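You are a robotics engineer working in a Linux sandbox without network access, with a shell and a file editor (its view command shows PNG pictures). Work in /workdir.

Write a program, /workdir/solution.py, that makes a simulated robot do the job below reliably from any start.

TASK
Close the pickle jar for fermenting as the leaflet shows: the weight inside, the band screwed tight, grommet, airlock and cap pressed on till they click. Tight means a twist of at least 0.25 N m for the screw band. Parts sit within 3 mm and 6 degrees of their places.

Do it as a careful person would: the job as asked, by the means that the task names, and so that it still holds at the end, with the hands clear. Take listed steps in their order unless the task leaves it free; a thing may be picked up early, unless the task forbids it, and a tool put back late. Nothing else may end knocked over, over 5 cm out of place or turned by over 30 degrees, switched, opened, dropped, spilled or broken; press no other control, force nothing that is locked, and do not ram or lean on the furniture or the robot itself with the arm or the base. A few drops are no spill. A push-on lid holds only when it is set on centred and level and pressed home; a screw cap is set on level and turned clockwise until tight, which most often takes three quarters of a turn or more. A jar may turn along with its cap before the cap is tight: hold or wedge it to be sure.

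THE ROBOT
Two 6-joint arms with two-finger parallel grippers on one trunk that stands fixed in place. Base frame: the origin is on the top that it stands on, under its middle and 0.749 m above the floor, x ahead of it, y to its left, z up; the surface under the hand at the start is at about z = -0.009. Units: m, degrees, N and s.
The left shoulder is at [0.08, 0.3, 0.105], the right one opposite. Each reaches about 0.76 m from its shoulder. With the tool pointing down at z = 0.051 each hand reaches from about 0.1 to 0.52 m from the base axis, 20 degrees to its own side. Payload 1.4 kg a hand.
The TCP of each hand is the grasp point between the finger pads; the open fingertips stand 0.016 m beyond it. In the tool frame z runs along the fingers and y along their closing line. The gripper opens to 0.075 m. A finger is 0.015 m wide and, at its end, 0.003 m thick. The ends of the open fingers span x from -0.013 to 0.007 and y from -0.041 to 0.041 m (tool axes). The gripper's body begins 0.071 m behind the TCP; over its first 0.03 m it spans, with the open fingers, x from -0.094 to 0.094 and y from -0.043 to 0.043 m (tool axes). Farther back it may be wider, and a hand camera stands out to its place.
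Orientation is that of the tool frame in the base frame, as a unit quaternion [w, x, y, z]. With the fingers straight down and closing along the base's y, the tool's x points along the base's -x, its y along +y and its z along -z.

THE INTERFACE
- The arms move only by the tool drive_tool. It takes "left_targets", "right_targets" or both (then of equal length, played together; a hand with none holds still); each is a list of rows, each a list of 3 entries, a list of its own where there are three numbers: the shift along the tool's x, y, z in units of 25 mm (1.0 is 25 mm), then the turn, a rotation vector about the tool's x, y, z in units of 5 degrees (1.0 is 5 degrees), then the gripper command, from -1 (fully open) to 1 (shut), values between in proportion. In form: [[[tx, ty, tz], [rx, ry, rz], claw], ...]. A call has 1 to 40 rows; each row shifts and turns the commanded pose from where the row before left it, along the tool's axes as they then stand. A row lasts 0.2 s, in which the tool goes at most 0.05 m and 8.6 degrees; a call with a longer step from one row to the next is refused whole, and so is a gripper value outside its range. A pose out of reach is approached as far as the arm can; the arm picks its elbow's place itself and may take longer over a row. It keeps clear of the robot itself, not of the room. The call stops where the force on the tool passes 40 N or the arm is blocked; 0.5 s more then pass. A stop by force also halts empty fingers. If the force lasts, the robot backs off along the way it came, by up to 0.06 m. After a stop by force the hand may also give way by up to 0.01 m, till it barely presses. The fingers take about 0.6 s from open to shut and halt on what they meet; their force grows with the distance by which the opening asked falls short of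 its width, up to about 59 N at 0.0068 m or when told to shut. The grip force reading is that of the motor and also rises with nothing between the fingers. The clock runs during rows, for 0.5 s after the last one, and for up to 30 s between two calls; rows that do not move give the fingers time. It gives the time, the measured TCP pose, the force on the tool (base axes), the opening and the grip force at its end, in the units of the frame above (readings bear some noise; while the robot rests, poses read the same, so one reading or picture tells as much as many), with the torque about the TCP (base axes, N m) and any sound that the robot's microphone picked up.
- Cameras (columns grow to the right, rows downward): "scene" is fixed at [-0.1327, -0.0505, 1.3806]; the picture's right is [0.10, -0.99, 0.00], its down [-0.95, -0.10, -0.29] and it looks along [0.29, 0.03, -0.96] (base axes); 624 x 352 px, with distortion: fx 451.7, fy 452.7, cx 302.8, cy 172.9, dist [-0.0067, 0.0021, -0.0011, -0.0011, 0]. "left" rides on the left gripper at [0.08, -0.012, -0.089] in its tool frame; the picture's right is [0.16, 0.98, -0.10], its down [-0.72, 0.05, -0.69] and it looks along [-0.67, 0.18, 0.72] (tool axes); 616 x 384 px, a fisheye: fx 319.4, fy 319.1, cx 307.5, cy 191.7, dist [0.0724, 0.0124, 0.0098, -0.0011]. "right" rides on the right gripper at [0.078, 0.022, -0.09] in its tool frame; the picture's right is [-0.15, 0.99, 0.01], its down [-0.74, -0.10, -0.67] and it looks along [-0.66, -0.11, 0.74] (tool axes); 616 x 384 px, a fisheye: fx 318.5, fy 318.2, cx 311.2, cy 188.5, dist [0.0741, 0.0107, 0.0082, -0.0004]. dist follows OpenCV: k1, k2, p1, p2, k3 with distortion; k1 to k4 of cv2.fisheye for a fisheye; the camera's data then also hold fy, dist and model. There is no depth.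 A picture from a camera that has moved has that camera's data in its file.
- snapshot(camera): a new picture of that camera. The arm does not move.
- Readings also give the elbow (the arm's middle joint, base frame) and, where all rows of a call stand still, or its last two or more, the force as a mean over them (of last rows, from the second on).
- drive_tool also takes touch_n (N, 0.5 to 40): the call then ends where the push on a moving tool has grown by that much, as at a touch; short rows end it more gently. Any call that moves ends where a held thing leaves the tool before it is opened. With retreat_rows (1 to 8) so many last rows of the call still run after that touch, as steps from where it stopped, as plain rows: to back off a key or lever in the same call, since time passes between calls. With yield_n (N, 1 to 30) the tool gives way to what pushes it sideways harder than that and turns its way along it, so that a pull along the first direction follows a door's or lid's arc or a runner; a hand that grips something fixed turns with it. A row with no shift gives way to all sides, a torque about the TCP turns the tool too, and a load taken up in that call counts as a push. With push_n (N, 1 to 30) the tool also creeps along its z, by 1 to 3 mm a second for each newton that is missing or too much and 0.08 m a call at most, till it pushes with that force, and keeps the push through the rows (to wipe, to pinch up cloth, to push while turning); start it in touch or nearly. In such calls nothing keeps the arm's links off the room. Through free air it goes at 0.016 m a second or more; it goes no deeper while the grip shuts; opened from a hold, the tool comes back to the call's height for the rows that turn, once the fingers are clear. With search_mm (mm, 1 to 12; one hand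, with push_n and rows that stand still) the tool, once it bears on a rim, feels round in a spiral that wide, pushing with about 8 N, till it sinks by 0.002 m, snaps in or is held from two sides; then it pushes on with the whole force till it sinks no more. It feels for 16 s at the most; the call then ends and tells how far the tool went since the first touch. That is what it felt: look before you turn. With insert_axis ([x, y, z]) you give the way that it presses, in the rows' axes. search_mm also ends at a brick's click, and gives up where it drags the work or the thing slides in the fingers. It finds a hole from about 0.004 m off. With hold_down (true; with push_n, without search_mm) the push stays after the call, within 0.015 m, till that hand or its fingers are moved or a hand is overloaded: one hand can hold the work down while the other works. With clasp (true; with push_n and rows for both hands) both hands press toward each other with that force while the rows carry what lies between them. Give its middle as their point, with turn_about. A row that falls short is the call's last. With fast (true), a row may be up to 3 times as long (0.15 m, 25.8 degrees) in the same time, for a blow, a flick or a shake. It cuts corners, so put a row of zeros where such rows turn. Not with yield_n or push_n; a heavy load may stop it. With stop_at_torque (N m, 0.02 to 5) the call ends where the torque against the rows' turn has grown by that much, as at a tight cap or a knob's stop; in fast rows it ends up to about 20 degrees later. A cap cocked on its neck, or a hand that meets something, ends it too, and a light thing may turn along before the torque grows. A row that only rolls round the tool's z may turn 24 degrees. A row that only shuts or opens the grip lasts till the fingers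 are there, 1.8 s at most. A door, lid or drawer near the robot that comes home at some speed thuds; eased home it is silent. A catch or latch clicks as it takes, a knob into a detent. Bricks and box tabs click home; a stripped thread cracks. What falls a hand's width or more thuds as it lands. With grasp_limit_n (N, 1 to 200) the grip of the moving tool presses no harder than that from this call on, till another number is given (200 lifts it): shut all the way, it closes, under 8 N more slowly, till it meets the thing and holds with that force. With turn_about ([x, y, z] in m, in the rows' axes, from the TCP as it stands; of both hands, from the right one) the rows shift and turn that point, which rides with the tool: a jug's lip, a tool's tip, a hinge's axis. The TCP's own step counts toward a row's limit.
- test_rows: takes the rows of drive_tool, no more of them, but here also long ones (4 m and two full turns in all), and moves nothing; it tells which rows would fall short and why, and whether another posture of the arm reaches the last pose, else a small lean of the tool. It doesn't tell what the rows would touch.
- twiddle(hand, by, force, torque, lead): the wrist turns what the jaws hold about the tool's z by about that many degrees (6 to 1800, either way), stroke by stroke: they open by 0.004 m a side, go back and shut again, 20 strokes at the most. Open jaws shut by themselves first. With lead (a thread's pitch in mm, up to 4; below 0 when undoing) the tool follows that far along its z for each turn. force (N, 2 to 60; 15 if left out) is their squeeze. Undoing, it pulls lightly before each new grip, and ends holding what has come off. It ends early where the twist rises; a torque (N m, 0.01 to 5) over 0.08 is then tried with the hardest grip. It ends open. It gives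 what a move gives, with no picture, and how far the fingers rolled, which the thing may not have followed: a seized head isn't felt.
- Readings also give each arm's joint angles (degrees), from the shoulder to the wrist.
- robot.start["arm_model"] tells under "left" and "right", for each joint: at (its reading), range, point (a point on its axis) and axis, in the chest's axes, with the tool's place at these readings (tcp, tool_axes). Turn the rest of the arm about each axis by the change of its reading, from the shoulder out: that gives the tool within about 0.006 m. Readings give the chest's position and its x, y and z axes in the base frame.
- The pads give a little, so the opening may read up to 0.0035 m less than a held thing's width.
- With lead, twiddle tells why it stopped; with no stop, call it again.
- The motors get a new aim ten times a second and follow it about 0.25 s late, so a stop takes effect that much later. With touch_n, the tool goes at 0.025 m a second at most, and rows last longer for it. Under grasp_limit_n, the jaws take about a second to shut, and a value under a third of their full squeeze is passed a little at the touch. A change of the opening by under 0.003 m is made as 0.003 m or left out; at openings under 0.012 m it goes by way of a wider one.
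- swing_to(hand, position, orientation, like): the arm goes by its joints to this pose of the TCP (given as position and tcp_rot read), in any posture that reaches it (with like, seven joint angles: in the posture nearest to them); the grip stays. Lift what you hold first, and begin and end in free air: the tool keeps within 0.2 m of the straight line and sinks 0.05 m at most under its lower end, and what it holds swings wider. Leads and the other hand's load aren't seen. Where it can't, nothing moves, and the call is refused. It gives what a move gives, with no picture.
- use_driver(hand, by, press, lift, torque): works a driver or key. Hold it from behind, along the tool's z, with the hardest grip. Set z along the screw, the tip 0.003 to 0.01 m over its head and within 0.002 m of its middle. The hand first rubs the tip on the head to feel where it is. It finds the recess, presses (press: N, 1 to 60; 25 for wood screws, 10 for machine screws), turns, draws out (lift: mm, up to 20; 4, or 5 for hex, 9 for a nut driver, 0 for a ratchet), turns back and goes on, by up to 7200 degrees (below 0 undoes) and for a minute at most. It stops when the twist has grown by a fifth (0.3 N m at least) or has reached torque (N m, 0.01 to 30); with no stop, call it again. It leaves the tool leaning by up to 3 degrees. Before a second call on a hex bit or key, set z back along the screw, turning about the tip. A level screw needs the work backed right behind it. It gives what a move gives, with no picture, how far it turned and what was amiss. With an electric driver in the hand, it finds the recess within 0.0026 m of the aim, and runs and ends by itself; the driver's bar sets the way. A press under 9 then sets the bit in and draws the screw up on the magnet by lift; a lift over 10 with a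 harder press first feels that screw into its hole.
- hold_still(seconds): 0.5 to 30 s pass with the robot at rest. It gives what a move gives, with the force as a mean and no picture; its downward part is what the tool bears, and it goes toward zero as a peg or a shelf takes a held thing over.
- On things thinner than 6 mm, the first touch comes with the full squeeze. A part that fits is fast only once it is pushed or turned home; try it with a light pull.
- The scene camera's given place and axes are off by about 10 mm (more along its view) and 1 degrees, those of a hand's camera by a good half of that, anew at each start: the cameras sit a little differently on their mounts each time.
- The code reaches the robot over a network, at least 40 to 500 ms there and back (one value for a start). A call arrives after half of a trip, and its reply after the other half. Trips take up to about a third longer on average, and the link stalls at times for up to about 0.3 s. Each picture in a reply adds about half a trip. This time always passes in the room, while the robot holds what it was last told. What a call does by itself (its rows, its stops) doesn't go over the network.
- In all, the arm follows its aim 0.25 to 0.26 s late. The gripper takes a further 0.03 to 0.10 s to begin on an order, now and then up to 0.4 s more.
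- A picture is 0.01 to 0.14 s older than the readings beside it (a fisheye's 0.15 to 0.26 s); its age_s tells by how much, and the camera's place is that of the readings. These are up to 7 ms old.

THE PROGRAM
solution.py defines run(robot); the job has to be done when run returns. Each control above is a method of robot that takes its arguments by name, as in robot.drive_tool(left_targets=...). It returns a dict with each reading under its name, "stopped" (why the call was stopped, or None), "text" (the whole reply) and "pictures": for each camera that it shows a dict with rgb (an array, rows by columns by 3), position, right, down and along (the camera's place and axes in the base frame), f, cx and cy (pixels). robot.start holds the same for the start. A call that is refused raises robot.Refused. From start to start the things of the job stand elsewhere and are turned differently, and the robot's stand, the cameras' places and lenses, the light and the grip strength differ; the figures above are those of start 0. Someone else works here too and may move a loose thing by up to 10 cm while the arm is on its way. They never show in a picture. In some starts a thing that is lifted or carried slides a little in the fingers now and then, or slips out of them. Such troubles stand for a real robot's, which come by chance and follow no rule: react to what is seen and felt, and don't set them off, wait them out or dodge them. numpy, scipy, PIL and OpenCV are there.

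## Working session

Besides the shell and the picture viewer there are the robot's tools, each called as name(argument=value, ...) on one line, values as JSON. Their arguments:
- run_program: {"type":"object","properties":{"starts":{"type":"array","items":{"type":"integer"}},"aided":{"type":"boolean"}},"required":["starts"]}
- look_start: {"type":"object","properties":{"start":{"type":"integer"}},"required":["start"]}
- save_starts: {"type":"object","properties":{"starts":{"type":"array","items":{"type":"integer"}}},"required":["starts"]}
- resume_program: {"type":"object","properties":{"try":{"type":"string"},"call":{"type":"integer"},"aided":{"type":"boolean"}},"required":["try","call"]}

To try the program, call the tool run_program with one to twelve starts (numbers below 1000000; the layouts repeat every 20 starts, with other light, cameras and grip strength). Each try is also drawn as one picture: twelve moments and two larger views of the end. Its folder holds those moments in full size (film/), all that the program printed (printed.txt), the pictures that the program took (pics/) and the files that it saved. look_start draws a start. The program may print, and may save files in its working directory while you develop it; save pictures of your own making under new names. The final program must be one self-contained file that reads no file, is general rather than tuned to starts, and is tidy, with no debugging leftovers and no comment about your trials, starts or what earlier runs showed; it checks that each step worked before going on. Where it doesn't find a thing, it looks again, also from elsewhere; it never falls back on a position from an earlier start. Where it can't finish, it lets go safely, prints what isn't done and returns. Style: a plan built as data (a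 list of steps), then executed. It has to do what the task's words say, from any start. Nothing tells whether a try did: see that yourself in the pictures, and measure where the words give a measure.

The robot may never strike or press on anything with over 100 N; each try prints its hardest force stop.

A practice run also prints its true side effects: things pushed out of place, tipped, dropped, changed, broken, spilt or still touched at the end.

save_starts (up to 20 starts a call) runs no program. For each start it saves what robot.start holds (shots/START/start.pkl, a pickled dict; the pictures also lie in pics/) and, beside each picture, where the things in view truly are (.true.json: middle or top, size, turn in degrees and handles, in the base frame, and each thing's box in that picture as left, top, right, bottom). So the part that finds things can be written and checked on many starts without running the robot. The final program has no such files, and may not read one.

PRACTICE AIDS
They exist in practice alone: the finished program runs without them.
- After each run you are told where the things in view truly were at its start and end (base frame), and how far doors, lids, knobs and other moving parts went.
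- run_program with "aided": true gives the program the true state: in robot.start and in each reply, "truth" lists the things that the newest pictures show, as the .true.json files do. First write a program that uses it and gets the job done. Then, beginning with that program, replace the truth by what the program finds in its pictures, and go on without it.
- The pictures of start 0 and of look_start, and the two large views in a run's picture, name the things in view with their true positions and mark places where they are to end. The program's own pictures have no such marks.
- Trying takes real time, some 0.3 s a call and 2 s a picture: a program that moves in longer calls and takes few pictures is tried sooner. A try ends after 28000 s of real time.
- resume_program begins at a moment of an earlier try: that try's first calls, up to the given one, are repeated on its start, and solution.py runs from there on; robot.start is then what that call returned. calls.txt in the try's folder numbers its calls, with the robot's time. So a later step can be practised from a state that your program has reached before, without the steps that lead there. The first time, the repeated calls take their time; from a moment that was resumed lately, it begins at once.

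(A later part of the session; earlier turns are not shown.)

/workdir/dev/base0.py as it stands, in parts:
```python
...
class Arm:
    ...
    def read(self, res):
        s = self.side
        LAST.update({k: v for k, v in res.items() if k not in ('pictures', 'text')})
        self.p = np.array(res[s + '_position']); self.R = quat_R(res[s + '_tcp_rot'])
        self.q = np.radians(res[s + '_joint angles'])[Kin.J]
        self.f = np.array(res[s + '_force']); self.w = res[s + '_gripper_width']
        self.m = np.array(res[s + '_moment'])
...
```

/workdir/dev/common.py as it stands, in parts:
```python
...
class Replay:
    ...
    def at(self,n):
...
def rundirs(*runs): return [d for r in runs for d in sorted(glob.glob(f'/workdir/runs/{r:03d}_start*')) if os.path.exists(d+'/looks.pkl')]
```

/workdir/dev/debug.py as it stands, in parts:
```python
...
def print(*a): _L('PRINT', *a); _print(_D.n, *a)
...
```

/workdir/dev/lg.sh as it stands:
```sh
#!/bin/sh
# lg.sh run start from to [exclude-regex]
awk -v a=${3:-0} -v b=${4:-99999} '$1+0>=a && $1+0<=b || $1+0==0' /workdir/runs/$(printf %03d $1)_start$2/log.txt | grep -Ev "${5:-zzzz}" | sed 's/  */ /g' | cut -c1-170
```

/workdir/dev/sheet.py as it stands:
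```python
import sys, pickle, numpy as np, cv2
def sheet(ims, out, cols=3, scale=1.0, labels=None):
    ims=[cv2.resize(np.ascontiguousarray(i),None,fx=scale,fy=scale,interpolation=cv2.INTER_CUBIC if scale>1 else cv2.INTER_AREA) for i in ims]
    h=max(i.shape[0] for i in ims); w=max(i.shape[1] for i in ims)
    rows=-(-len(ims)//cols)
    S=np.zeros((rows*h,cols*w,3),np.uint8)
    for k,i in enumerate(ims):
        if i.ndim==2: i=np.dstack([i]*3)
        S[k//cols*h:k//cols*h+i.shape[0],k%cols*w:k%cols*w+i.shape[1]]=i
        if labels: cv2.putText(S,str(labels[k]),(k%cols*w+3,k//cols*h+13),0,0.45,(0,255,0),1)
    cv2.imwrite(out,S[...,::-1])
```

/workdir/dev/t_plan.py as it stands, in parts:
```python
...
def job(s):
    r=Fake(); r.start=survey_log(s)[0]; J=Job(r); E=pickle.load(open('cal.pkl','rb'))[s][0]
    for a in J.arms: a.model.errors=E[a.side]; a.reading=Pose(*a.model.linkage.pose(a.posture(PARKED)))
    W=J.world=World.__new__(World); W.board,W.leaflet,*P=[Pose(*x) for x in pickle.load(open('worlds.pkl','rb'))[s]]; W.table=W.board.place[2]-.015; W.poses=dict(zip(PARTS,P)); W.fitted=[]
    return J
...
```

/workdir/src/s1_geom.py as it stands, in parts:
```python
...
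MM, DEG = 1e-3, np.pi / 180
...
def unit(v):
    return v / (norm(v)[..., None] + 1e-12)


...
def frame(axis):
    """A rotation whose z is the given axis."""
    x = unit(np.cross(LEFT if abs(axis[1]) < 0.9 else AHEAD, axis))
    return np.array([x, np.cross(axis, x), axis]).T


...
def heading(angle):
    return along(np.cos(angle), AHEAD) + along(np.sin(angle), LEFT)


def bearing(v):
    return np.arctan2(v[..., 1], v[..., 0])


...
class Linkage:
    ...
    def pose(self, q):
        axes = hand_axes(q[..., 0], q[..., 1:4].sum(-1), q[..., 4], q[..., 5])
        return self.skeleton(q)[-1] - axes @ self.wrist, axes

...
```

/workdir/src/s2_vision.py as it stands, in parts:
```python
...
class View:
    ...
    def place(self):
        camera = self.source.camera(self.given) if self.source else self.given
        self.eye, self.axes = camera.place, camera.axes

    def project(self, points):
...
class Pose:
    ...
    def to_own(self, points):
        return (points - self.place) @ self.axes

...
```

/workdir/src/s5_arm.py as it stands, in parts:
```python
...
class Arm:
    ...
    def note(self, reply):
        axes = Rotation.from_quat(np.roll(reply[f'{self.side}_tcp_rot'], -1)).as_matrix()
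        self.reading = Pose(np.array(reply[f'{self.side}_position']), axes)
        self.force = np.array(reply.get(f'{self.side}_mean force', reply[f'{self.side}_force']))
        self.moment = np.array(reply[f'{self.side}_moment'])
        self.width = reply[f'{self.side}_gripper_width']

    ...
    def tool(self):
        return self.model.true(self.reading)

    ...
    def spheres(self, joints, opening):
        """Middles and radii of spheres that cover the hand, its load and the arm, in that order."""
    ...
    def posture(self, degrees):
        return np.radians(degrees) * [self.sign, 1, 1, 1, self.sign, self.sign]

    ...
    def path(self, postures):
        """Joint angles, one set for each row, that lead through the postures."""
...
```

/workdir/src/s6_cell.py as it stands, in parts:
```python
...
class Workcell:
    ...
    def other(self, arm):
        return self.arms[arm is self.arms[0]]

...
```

```bash
cd /workdir/dev; X='sight |blend|hold '; ./lg.sh 19 47 52 69 "$X" | cut -c1-250; echo; ./lg.sh 19 53 143 156 "$X" | cut -c1-200;  echo; ./lg.sh 19 26 180 187 "$X" | cut -c1-250; echo;  ./lg.sh 19 31 50 55 "$X" | cut -c1-200 | head -16; tail -12 ../runs/019_start56/log.txt | cut -c1-200
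```

```text
 0 === look over the table t=0.0
 53 r n44 (110 118 65) e(-1.7 -2.8 -0.9) F(-0 -0 1) Mz-0.01 w34.1 T(137 140 13) t39
 54 note glass weight True s0.43 (141 143 10) t39.0 T(137 140 13) t39
 54 grip right cost 8.1 q(94 58 -79 41 -30 -29) pitch 20
 55 r n6 (124 135 32) e(-1.3 -2.3 -0.2) F(0 -4 0) Mz-0.03 w34.1 T(137 140 13) t39
 56 r n3 (126 138 33) e(-0.4 -0.9 0.1) F(-0 -0 1) Mz-0.02 w34.1 T(137 140 13) t39
 57 r n5 (130 140 26) e(-0.7 -1.3 -0.2) F(-0 -2 0) Mz-0.04 w34.1 T(137 140 13) t39
 58 r n2 (130 142 26) e(-1.0 0.3 -0.4) F(-0 -1 0) Mz0.05 w12.7 T(138 141 14) t38
 59 r n5 (129 142 37) e(-1.5 0.5 -3.3) F(0 -0 -3) Mz0.01 w12.7 T(138 141 24) t38
 60 r n4 (130 142 53) e(-0.9 0.9 -2.9) F(-1 1 -2) Mz-0.02 w12.7 T(138 141 41) t38
 62 ! drive_tool {'right hand out of reach, approached as far as the arm can': 'row 3 (row 3: the arm would meet the other arm; short by 0.024 m and 0.0 degrees)'}
 62 r n16 (131 145 95) e(0.0 0.0 0.0) F(0 -0 -2) Mz-0.02 w12.7 T(139 145 82) t38
 63 r n2 (129 144 81) e(-0.9 -1.4 4.6) F(0 -0 1) Mz-0.02 w12.7 T(139 143 69) t38
 63 PRINT Setback: the arm was stopped on its way.
 63 recover
 64 l n5 (217 459 307) e(0.4 0.0 -0.5) F(-1 -1 -3) Mz-0.02 w62.9 T(139 143 69) t38
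 65 r n6 (127 144 117) e(-1.3 0.3 1.3) F(0 -1 -2) Mz0.01 w12.7 T(138 143 105) t38
 65 present
 67 ! drive_tool {'right hand out of reach, approached as far as the arm can': 'row 1 (row 1: the arm would meet the other arm; short by 0.012 m and 0.0 degrees)'}
 67 r n14 (128 145 126) e(0.0 0.0 0.0) F(1 -2 -2) Mz0.00 w12.7 T(138 144 114) t38
 68 ! drive_tool {'right hand out of reach, approached as far as the arm can': 'row 1 (row 1: the arm would meet the other arm; short by 0.007 m and 0.0 degrees)'}
 68 r n2 (127 144 128) e(0.0 0.0 0.0) F(1 -7 -4) Mz-0.02 w12.7 T(138 143 116) t38
 68 PRINT Setback: the arm was stopped on its way.
 68 recover
 69 ! drive_tool {'left hand out of reach, approached as far as the arm can': 'row 1 (row 1: the arm would meet the other arm; short by 0.009 m and 2.0 degrees)'}
 69 l n5 (217 459 310) e(0.0 0.0 0.0) F(-1 0 -3) Mz0.03 w62.9 T(138 143 116) t38

 0 === look over the table t=0.0
 143 l n5 (264 -123 176) e(0.7 -0.5 0.3) F(1 -1 -2) Mz0.03 w16.3 T(0 0 0) t0
 143 inspect
 144 l n4 (267 -93 176) e(0.6 -1.1 2.1) F(-1 2 -2) Mz0.03 w74.9 T(0 0 0) t0
 144 watch left True q(-61 52 -27 -4 -1 -2) d0.19
 145 like 0.92
 146 r n31 (123 -192 208) e(-1.7 -0.8 1.4) F(-2 1 2) Mz-0.03 w74.9 T(0 0 0) t0
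 146 watch right True q(82 134 -99 -6 -27 47) d0.31
 147 like 0.92
 147 INSPECT sealing ring True me(-0.2 0.1 0.2) t0.6 T(0 0 0) t0
 147 === lay the lid on the ring t=272.8
 147 present
 147 take
 147 grip left cost inf q(-36 117 -132 7 -21 115) pitch 22
 147 grip right cost 7.4 q(78 28 -16 -1 27 -79) pitch 28
 148 l n37 (200 456 271) e(-0.7 -1.0 0.8) F(1 1 3) Mz0.01 w74.9 T(147 208 12) t0
 149 r n25 (161 203 72) e(1.5 1.6 2.5) F(-1 -2 0) Mz-0.06 w74.9 T(147 208 12) t0
 150 note vented lid True s0.72 (131 210 11) t0.5 T(147 208 12) t0
 150 weigh 6.8 -> (130.8 209.6 6.6)
 150 grip right cost 8.2 q(79 28 -16 -1 23 -77) pitch 24
 151 ! drive_tool {'right hand out of reach, approached as far as the arm can': 'row 4 (row 4: the arm would meet the other arm; short by 0.009 m and 1.0 degrees)'}
 151 r n6 (144 205 43) e(0.0 0.0 0.0) F(3 7 2) Mz0.02 w74.9 T(147 208 12) t0
 151 PRINT Setback: the hand met something on its way.
 151 recover
 151 present
 151 take
 151 grip left cost inf q(-38 118 -133 7 -22 113) pitch 22
 151 grip right cost 9.4 q(79 28 -16 -1 23 -77) pitch 24
 153 r n4 (150 202 71) e(-1.6 0.7 1.1) F(-1 -4 -1) Mz0.00 w74.9 T(147 208 12) t0
 154 note vented lid True s0.75 (131 210 11) t0.4 T(147 208 12) t0
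 154 weigh 6.8 -> (131.2 209.5 6.6)
 154 grip right cost 9.8 q(79 28 -16 -1 23 -77) pitch 24
 155 ! drive_tool {'right hand out of reach, approached as far as the arm can': 'row 3 (row 3: the arm would meet the other arm; short by 0.005 m and 0.0 degrees)'}
 155 r n6 (143 206 51) e(0.0 0.0 0.0) F(-2 -8 -2) Mz-0.01 w74.9 T(147 208 12) t0
 155 PRINT Setback: the hand met something on its way.
 155 recover
 155 present
 155 take
 155 grip left cost inf q(-38 118 -133 7 -22 113) pitch 22
 155 grip right cost 11.4 q(79 28 -16 -1 23 -77) pitch 24

 0 === look over the table t=0.0
 180 like 0.00
 181 l n3 (231 97 231) e(-0.8 -1.7 0.8) F(-1 1 -3) Mz-0.04 w75.0 T(-1 0 -0) t0
 181 watch left True q(-48 108 -85 7 1 -2) d0.31
 182 like 0.17
 182 INSPECT vented lid True me(-0.0 0.1 0.5) t1.6 T(-1 0 -0) t0
 182 === screw the band tight t=369.6
 182 present
 182 take
 182 grip left cost 3.6 q(-78 119 -140 51 7 37) pitch 20
 182 grip right cost 3.5 q(91 56 -68 16 -22 2) pitch 14
 183 l n19 (217 471 286) e(-0.6 1.2 2.1) F(-0 -0 -3) Mz0.05 w75.0 T(132 73 20) t25
 184 ! drive_tool {'right hand out of reach, approached as far as the arm can': 'row 11 (row 11: the arm would meet the other arm; short by 0.004 m and 1.0 degrees)'}
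 184 r n14 (126 70 98) e(0.0 0.0 0.0) F(3 -3 -0) Mz0.03 w75.0 T(132 73 20) t25
 185 r n6 (184 61 117) e(-1.3 0.5 -1.4) F(1 5 2) Mz-0.02 w75.0 T(132 73 20) t25
 185 PRINT Setback: the arm was stopped on its way.
 185 recover
 185 present
 185 take
 185 grip left cost 3.7 q(-76 117 -138 47 2 52) pitch 20
 185 grip right cost 4.0 q(89 51 -60 -3 -3 -92) pitch 18
 187 r n37 (225 -454 265) e(-0.3 0.2 -0.6) F(-0 0 -1) Mz-0.07 w75.0 T(132 73 20) t25

 0 === look over the table t=0.0
 50 r n6 (236 45 157) e(-1.0 1.8 -0.3) F(-3 -4 -3) Mz-0.01 w63.2 T(218 47 75) t0
 51 r n5 (235 40 184) e(-0.0 1.7 -2.4) F(0 -0 -2) Mz0.00 w63.2 T(218 47 75) t0
 52 note jar True s0.44 (226 54 75) t4.5 T(218 47 75) t0
 52 weigh 12.0 -> (226.2 54.1 12.8)
 52 === lay the weight into the jar t=123.7
 52 present
 52 take
 52 grip left cost inf q(-74 83 -100 13 -12 108) pitch 10
 52 grip right cost 7.9 q(78 91 -112 48 -12 22) pitch 30
 53 r n17 (134 -0 82) e(1.5 -1.3 0.7) F(-1 -0 2) Mz0.01 w34.0 T(143 23 25) t0
 54 note glass weight True s0.43 (153 30 20) t0.7 T(143 23 25) t0
 54 weigh 12.0 -> (152.2 28.9 10.4)
 54 grip right cost 14.2 q(83 73 -90 15 -31 90) pitch 32
 54 PRINT Setback: there is no free way for the arm.
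 54 recover
  66   hold glass weight (-0.0 -0.3 -1.1) ax(-28.6 -0.4)
  66 sum(1)
              ~~~~~~~~~~~~~~^^^^^^^^^^^^^^^^^^^^^^^^^^^^^^^^^^^^^^^^^^^^^^^^^^^^^^^^^^^^
  File "solution.py", line 267, in agreement
    grain = sample(self.soft_grain if soft else self.grain, pixels)
  File "solution.py", line 180, in sample
    values = cv2.remap(image, padded, None, mode).reshape((-1,) + image.shape[2:])
             ~~~~~~~~~^^^^^^^^^^^^^^^^^^^^^^^^^^^
cv2.error: OpenCV(4.12.0) /io/opencv/modules/imgproc/src/imgwarp.cpp:1713: error: (-215:Assertion failed) dst.cols < SHRT_MAX && dst.rows < SHRT_MAX && src.cols < SHRT_MAX && src.rows < SHRT_MAX in fu


  66 END t=154.1 cpu=28 jar:(292 0 70) t0 band:(305 305 14) t22 lid:(400 151 12) t0 ring:(190 220 12) t0 cap:(431 -222 -1) t0 floa:(278 106 23) t0 weig:(-2 -6 50) t1 grom:(259 -177 15) t0 airl:(408 -5
```

```bash
cd /workdir/dev; cat > t_meet.py <<'EOF'
exec(open('common.py').read())
for d in rundirs(*map(int,sys.argv[1:])):
    R=Replay(d); J=R.job; seen=set()
    for i,(n,kw,res) in enumerate(R.rec):
        if isinstance(res,str): continue
        k=[k for k in res if 'out of reach' in k]
        if not k or 'meet' not in res[k[0]]: continue
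        for a in J.arms: a.note(res)
        S=[a.spheres(a.joints,a.width) for a in J.arms]
        D=cdist(S[0][0],S[1][0])-S[0][1][:,None]-S[1][1]; u,v=np.unravel_index(D.argmin(),D.shape)
        key=tuple((J.arms[1].tool.place*100).round())
        if key in seen: continue
        seen.add(key)
        print(R.name,i,k[0][:5],res[k[0]][-62:-22],'gap %.0f'%(D.min()*1e3),'L',u-len(D),(S[0][0][u]*1e3).round(),'R',v,(S[1][0][v]*1e3).round(),np.degrees(J.arms[0].joints).round(),np.degrees(J.arms[1].joints).round())
EOF
python t_meet.py 17 18 19; ls ../runs/019_start53/film/
```

```text
017:8 120 right rm would meet the other arm; short by 0. gap 46 L -100 [110. -71. 261.] R 30 [ 140. -142.  269.] [-77.  80. -72.   3.  -0.  -3.] [ 49. 128. -86.  -5.   1.   4.]
018:26 122 left  rm would meet the other arm; short by 0. gap -51 L -100 [328. 110. 310.] R 9 [324. 114. 306.] [-26.  93. -79.  10.  -8.  16.] [ 49.  45. -10.  -8.  -1.   6.]
018:26 138 right would meet the robot's body; short by 0. gap 276 L -1 [ 43. 283. 201.] R 4 [216. -19. 167.] [ 44. 114. -78.  -1.   1.  -1.] [  49.  100. -119.   46.   -1.    7.]
019:26 184 right rm would meet the other arm; short by 0. gap 49 L -4 [ -1. 239. 347.] R 92 [ 48. 110. 337.] [ 45. 114. -77.  -1.   1.  -1.] [ 92.  59. -57.   2. -21.   4.]
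019:47 62 right rm would meet the other arm; short by 0. gap 28 L -1 [ 44. 284. 202.] R 1 [ 81. 188. 199.] [ 45. 114. -78.  -1.   0.   0.] [ 94.  60. -67.  27. -30. -29.]
019:47 67 right rm would meet the other arm; short by 0. gap 28 L -2 [ 37. 277. 255.] R 1 [ 78. 187. 230.] [ 45. 109. -66.  -8.   0.  -0.] [ 94.  61. -61.  20. -30. -29.]
019:47 90 right rm would meet the other arm; short by 0. gap 30 L -2 [ 38. 279. 255.] R 1 [ 80. 185. 235.] [ 44. 109. -45.  -9.   1.  -0.] [ 94.  61. -59.  18. -30. -29.]
019:47 92 right rm would meet the other arm; short by 0. gap 33 L -2 [ 38. 279. 255.] R 1 [ 80. 182. 237.] [ 44. 108. -45.  -9.   1.  -0.] [ 94.  61. -59.  16. -30. -29.]
019:47 95 right rm would meet the other arm; short by 0. gap 34 L -2 [ 40. 281. 256.] R 1 [ 81. 182. 248.] [ 43. 107. -38.  -8.   2.  -0.] [ 94.  61. -56.  13. -30. -29.]
019:47 100 right rm would meet the other arm; short by 0. gap 34 L -2 [ 45. 286. 258.] R 1 [ 81. 183. 261.] [ 44. 105. -30.  -9.   1.  -0.] [ 94.  61. -54.  12. -30. -29.]
019:53 151 right rm would meet the other arm; short by 0. gap 20 L -1 [ 44. 284. 202.] R 1 [130. 259. 171.] [ 45. 114. -77.  -2.  -0.   0.] [ 78.  31. -18.  -1.  24. -79.]
019:53 155 right rm would meet the other arm; short by 0. gap 16 L -1 [ 44. 284. 202.] R 1 [127. 258. 179.] [ 45. 114. -77.  -2.  -0.   0.] [ 78.  31. -18.  -1.  23. -78.]
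00_0s.png
01_11s.png
02_36s.png
03_50s.png
04_93s.png
05_115s.png
06_146s.png
07_173s.png
08_205s.png
09_232s.png
10_281s.png
11_317s.png
```

View /workdir/runs/019_start53/film.png

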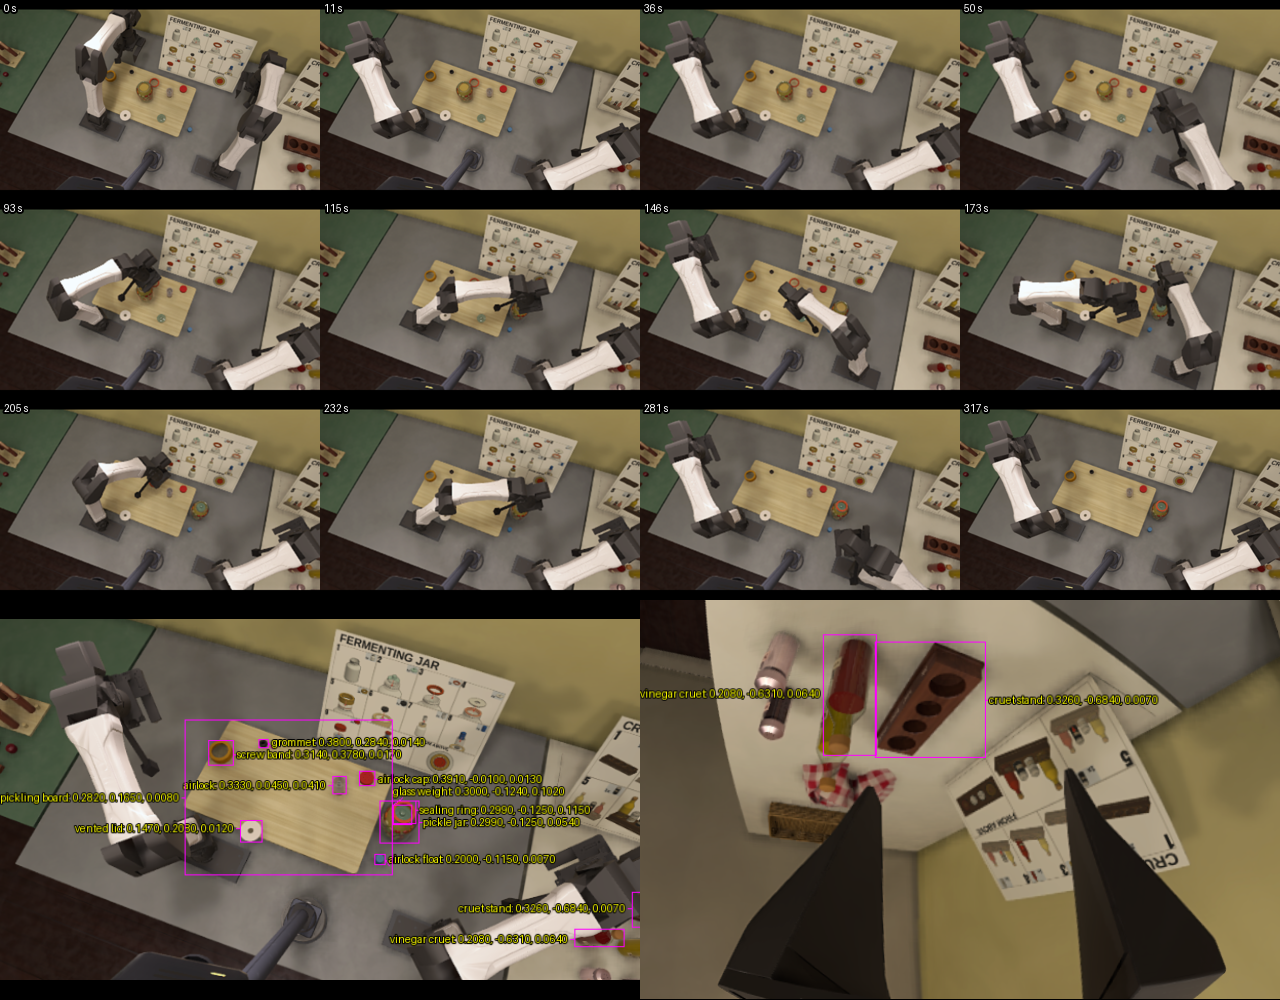

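```bash
cd /workdir/dev; cat > t_body.py <<'EOF'
exec(open('common.py').read())
ims=[]
for s,k in ((40,2),(49,5),(52,7),(59,3)):
    R=Replay(19,s); L=[l for l in R.looks if l['caller']=='sight_gap'][k]; v=R.at(L); o=R.job.other(v.arm)
    im=(255*(v.image/255).clip(0,1)**.6).astype(np.uint8); M,r=o.spheres(o.joints,o.width)
    for m,rr in zip(M,r):
        if rr>.015:
            f=frame(unit(m-v.eye)); P=m+rr*heading(np.arange(24)*np.pi/12)@f.T
            if (unit(P-v.eye)@v.axes[:,2]).min()>.2: cv2.polylines(im,[v.project(P).round().astype(np.int32)],True,(0,255,0) if rr<.045 else (255,0,0),1)
    ims.append(im[::-1,::-1])
sheet(ims,'/workdir/v/a.png',2)
EOF
python t_body.py
```

```text
Traceback (most recent call last):
  File "/workdir/dev/t_body.py", line 4, in <module>
    R=Replay(19,s); L=[l for l in R.looks if l['caller']=='sight_gap'][k]; v=R.at(L); o=R.job.other(v.arm)
                      ~~~~~~~~~~~~~~~~~~~~~~~~~~~~~~~~~~~~~~~~~~~~~~~~^^^
IndexError: list index out of range
```

View /workdir/v/a.png

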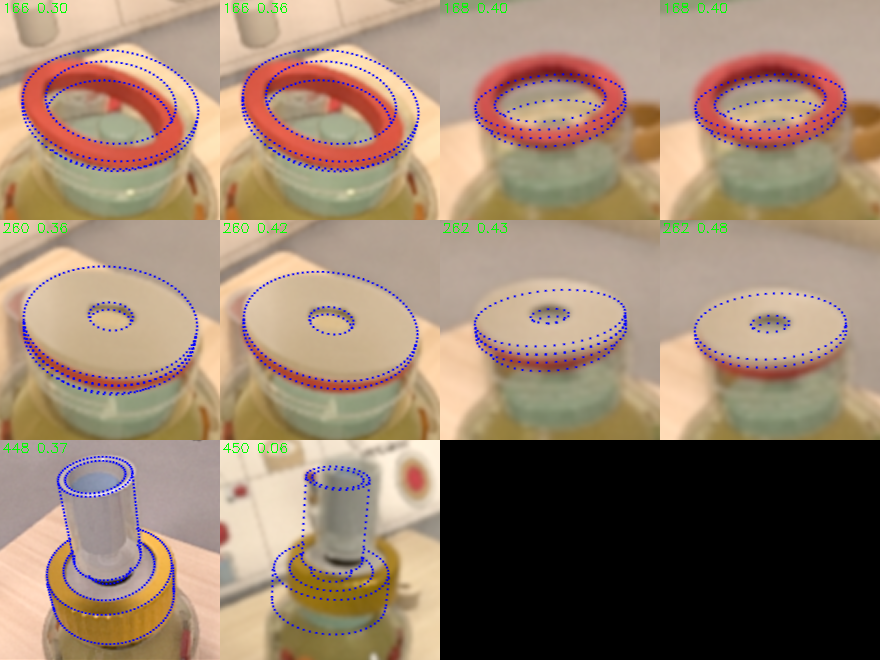

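```bash
cd /workdir/dev; for s in 40 49 52 59 57; do echo $s $(grep -c "watch .* True" ../runs/019_start$s/log.txt) $(grep -c "watch .* False" ../runs/019_start$s/log.txt) $(grep -c "side none" ../runs/019_start$s/log.txt) $(grep -c "side mid" ../runs/019_start$s/log.txt); done; sed -i 's/((40,2),(49,5),(52,7),(59,3))/((57,2),(49,5),(52,7),(26,3))/' t_body.py; python t_body.py
```

```text
40 18 0 0 10
49 17 1 0 10
52 18 0 0 12
59 10 8 1 1
57 23 0 1 10
```

View /workdir/v/a.png

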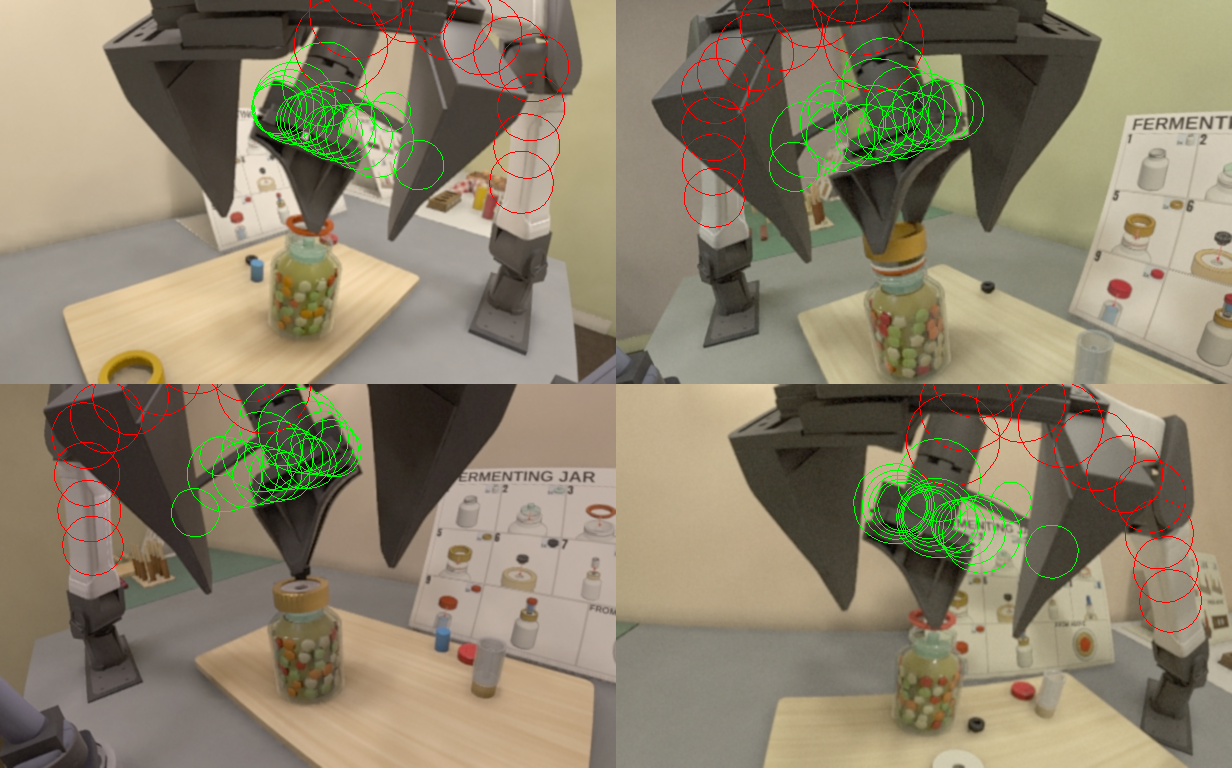

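```bash
cd /workdir/dev; cat > /tmp/q.py <<'EOF'
exec(open('t_plan.py').read().split("if __name__")[0])
for s in range(20):
    J=job(s); W=J.world; o=[]
    for P in ((45,114,-78,-1,0,0),(85,80,-30,-5,0,0)):
        o.append([round(float((W.leaflet.to_own(a.spheres(a.posture(P),.075)[0])[:,1]+a.spheres(a.posture(P),.075)[1]).max()),2) for a in J.arms])
    print(s,(W.leaflet.place[:2]).round(2),round(bearing(W.leaflet.axes[:,1])/DEG),o,end=' || ' if s%2==0 else '\n')
a=J.arms[0]; print(a.model.linkage.lengths,a.model.linkage.shoulder,np.degrees(a.model.linkage.limits).round().tolist(),a.model.pose(a.posture((85,80,-30,-5,0,0))).place)
EOF
python /tmp/q.py; python - <<'EOF'
import cv2,glob,sys
sys.path.insert(0,'/workdir/dev')
from sheet import sheet
sheet([cv2.imread(sorted(glob.glob(f'/workdir/runs/01[01]_start{s}/film/*'))[-1])[...,::-1] for s in (4,6)],'/workdir/v/a.png',2)
EOF
```

```text
Traceback (most recent call last):
  File "/tmp/q.py", line 1, in <module>
    exec(open('t_plan.py').read().split("if __name__")[0])
    ~~~~^^^^^^^^^^^^^^^^^^^^^^^^^^^^^^^^^^^^^^^^^^^^^^^^^^
  File "<string>", line 1, in <module>
  File "<string>", line 4, in <module>
ModuleNotFoundError: No module named 'sheet'
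```

View /workdir/v/a.png

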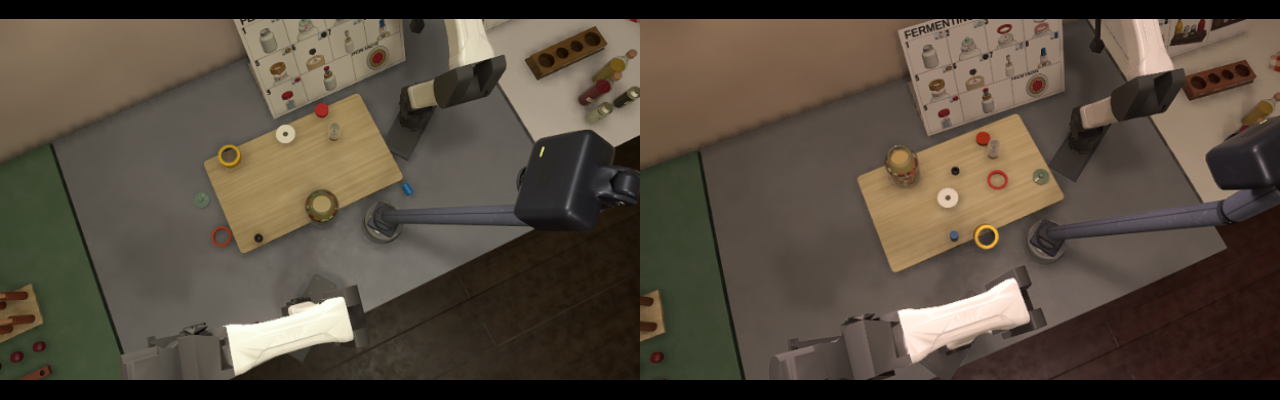

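```bash
cd /workdir/dev; PYTHONPATH=. python /tmp/q.py
```

```text
Traceback (most recent call last):
  File "/tmp/q.py", line 1, in <module>
    exec(open('t_plan.py').read().split("if __name__")[0])
    ~~~~^^^^^^^^^^^^^^^^^^^^^^^^^^^^^^^^^^^^^^^^^^^^^^^^^^
  File "<string>", line 1, in <module>
  File "<string>", line 3, in <module>
  File "/workdir/src/s1_geom.py", line 11, in <module>
    import cv2
ModuleNotFoundError: No module named 'cv2'
```

```bash
cd /workdir/dev; echo $PYTHONPATH; cp /tmp/q.py q.py; python q.py
```

```text
0 [ 0.51 -0.13] 3 [[-0.18, -0.23], [-0.28, -0.35]] || 1 [ 0.5  -0.09] -3 [[-0.23, -0.18], [-0.35, -0.28]]
2 [ 0.52 -0.16] -4 [[-0.26, -0.21], [-0.39, -0.3]] || 3 [ 0.45 -0.24] -8 [[-0.24, -0.13], [-0.38, -0.2]]
4 [ 0.28 -0.28] -36 [[-0.39, 0.09], [-0.5, 0.14]] || 5 [ 0.51 -0.13] 7 [[-0.15, -0.24], [-0.24, -0.38]]
6 [ 0.31 -0.25] -35 [[-0.4, 0.1], [-0.52, 0.14]] || 7 [ 0.48 -0.1 ] 4 [[-0.13, -0.2], [-0.23, -0.33]]
8 [ 0.54 -0.11] 9 [[-0.16, -0.29], [-0.23, -0.43]] || 9 [ 0.51 -0.24] 1 [[-0.21, -0.21], [-0.33, -0.32]]
10 [ 0.45 -0.15] 2 [[-0.13, -0.17], [-0.23, -0.29]] || 11 [ 0.44 -0.1 ] -3 [[-0.17, -0.12], [-0.3, -0.23]]
12 [ 0.53 -0.21] 3 [[-0.19, -0.25], [-0.28, -0.38]] || 13 [ 0.46 -0.04] 2 [[-0.16, -0.18], [-0.26, -0.29]]
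14 [ 0.49 -0.23] 3 [[-0.16, -0.2], [-0.26, -0.32]] || 15 [ 0.49 -0.22] -5 [[-0.26, -0.17], [-0.39, -0.27]]
16 [ 0.56 -0.09] 11 [[-0.16, -0.32], [-0.23, -0.47]] || 17 [ 0.52 -0.29] -2 [[-0.26, -0.21], [-0.38, -0.31]]
18 [ 0.49 -0.2 ] -7 [[-0.27, -0.16], [-0.41, -0.25]] || 19 [ 0.44 -0.12] -12 [[-0.24, -0.08], [-0.39, -0.14]]
[0.26 0.25 0.07] [0.02 0.1 ] [[-172.0, 147.0], [-27.0, 177.0], [-160.0, -12.0], [-11.0, 163.0], [-87.0, 87.0], [-117.0, 117.0]] [0.09 0.67 0.35]
```

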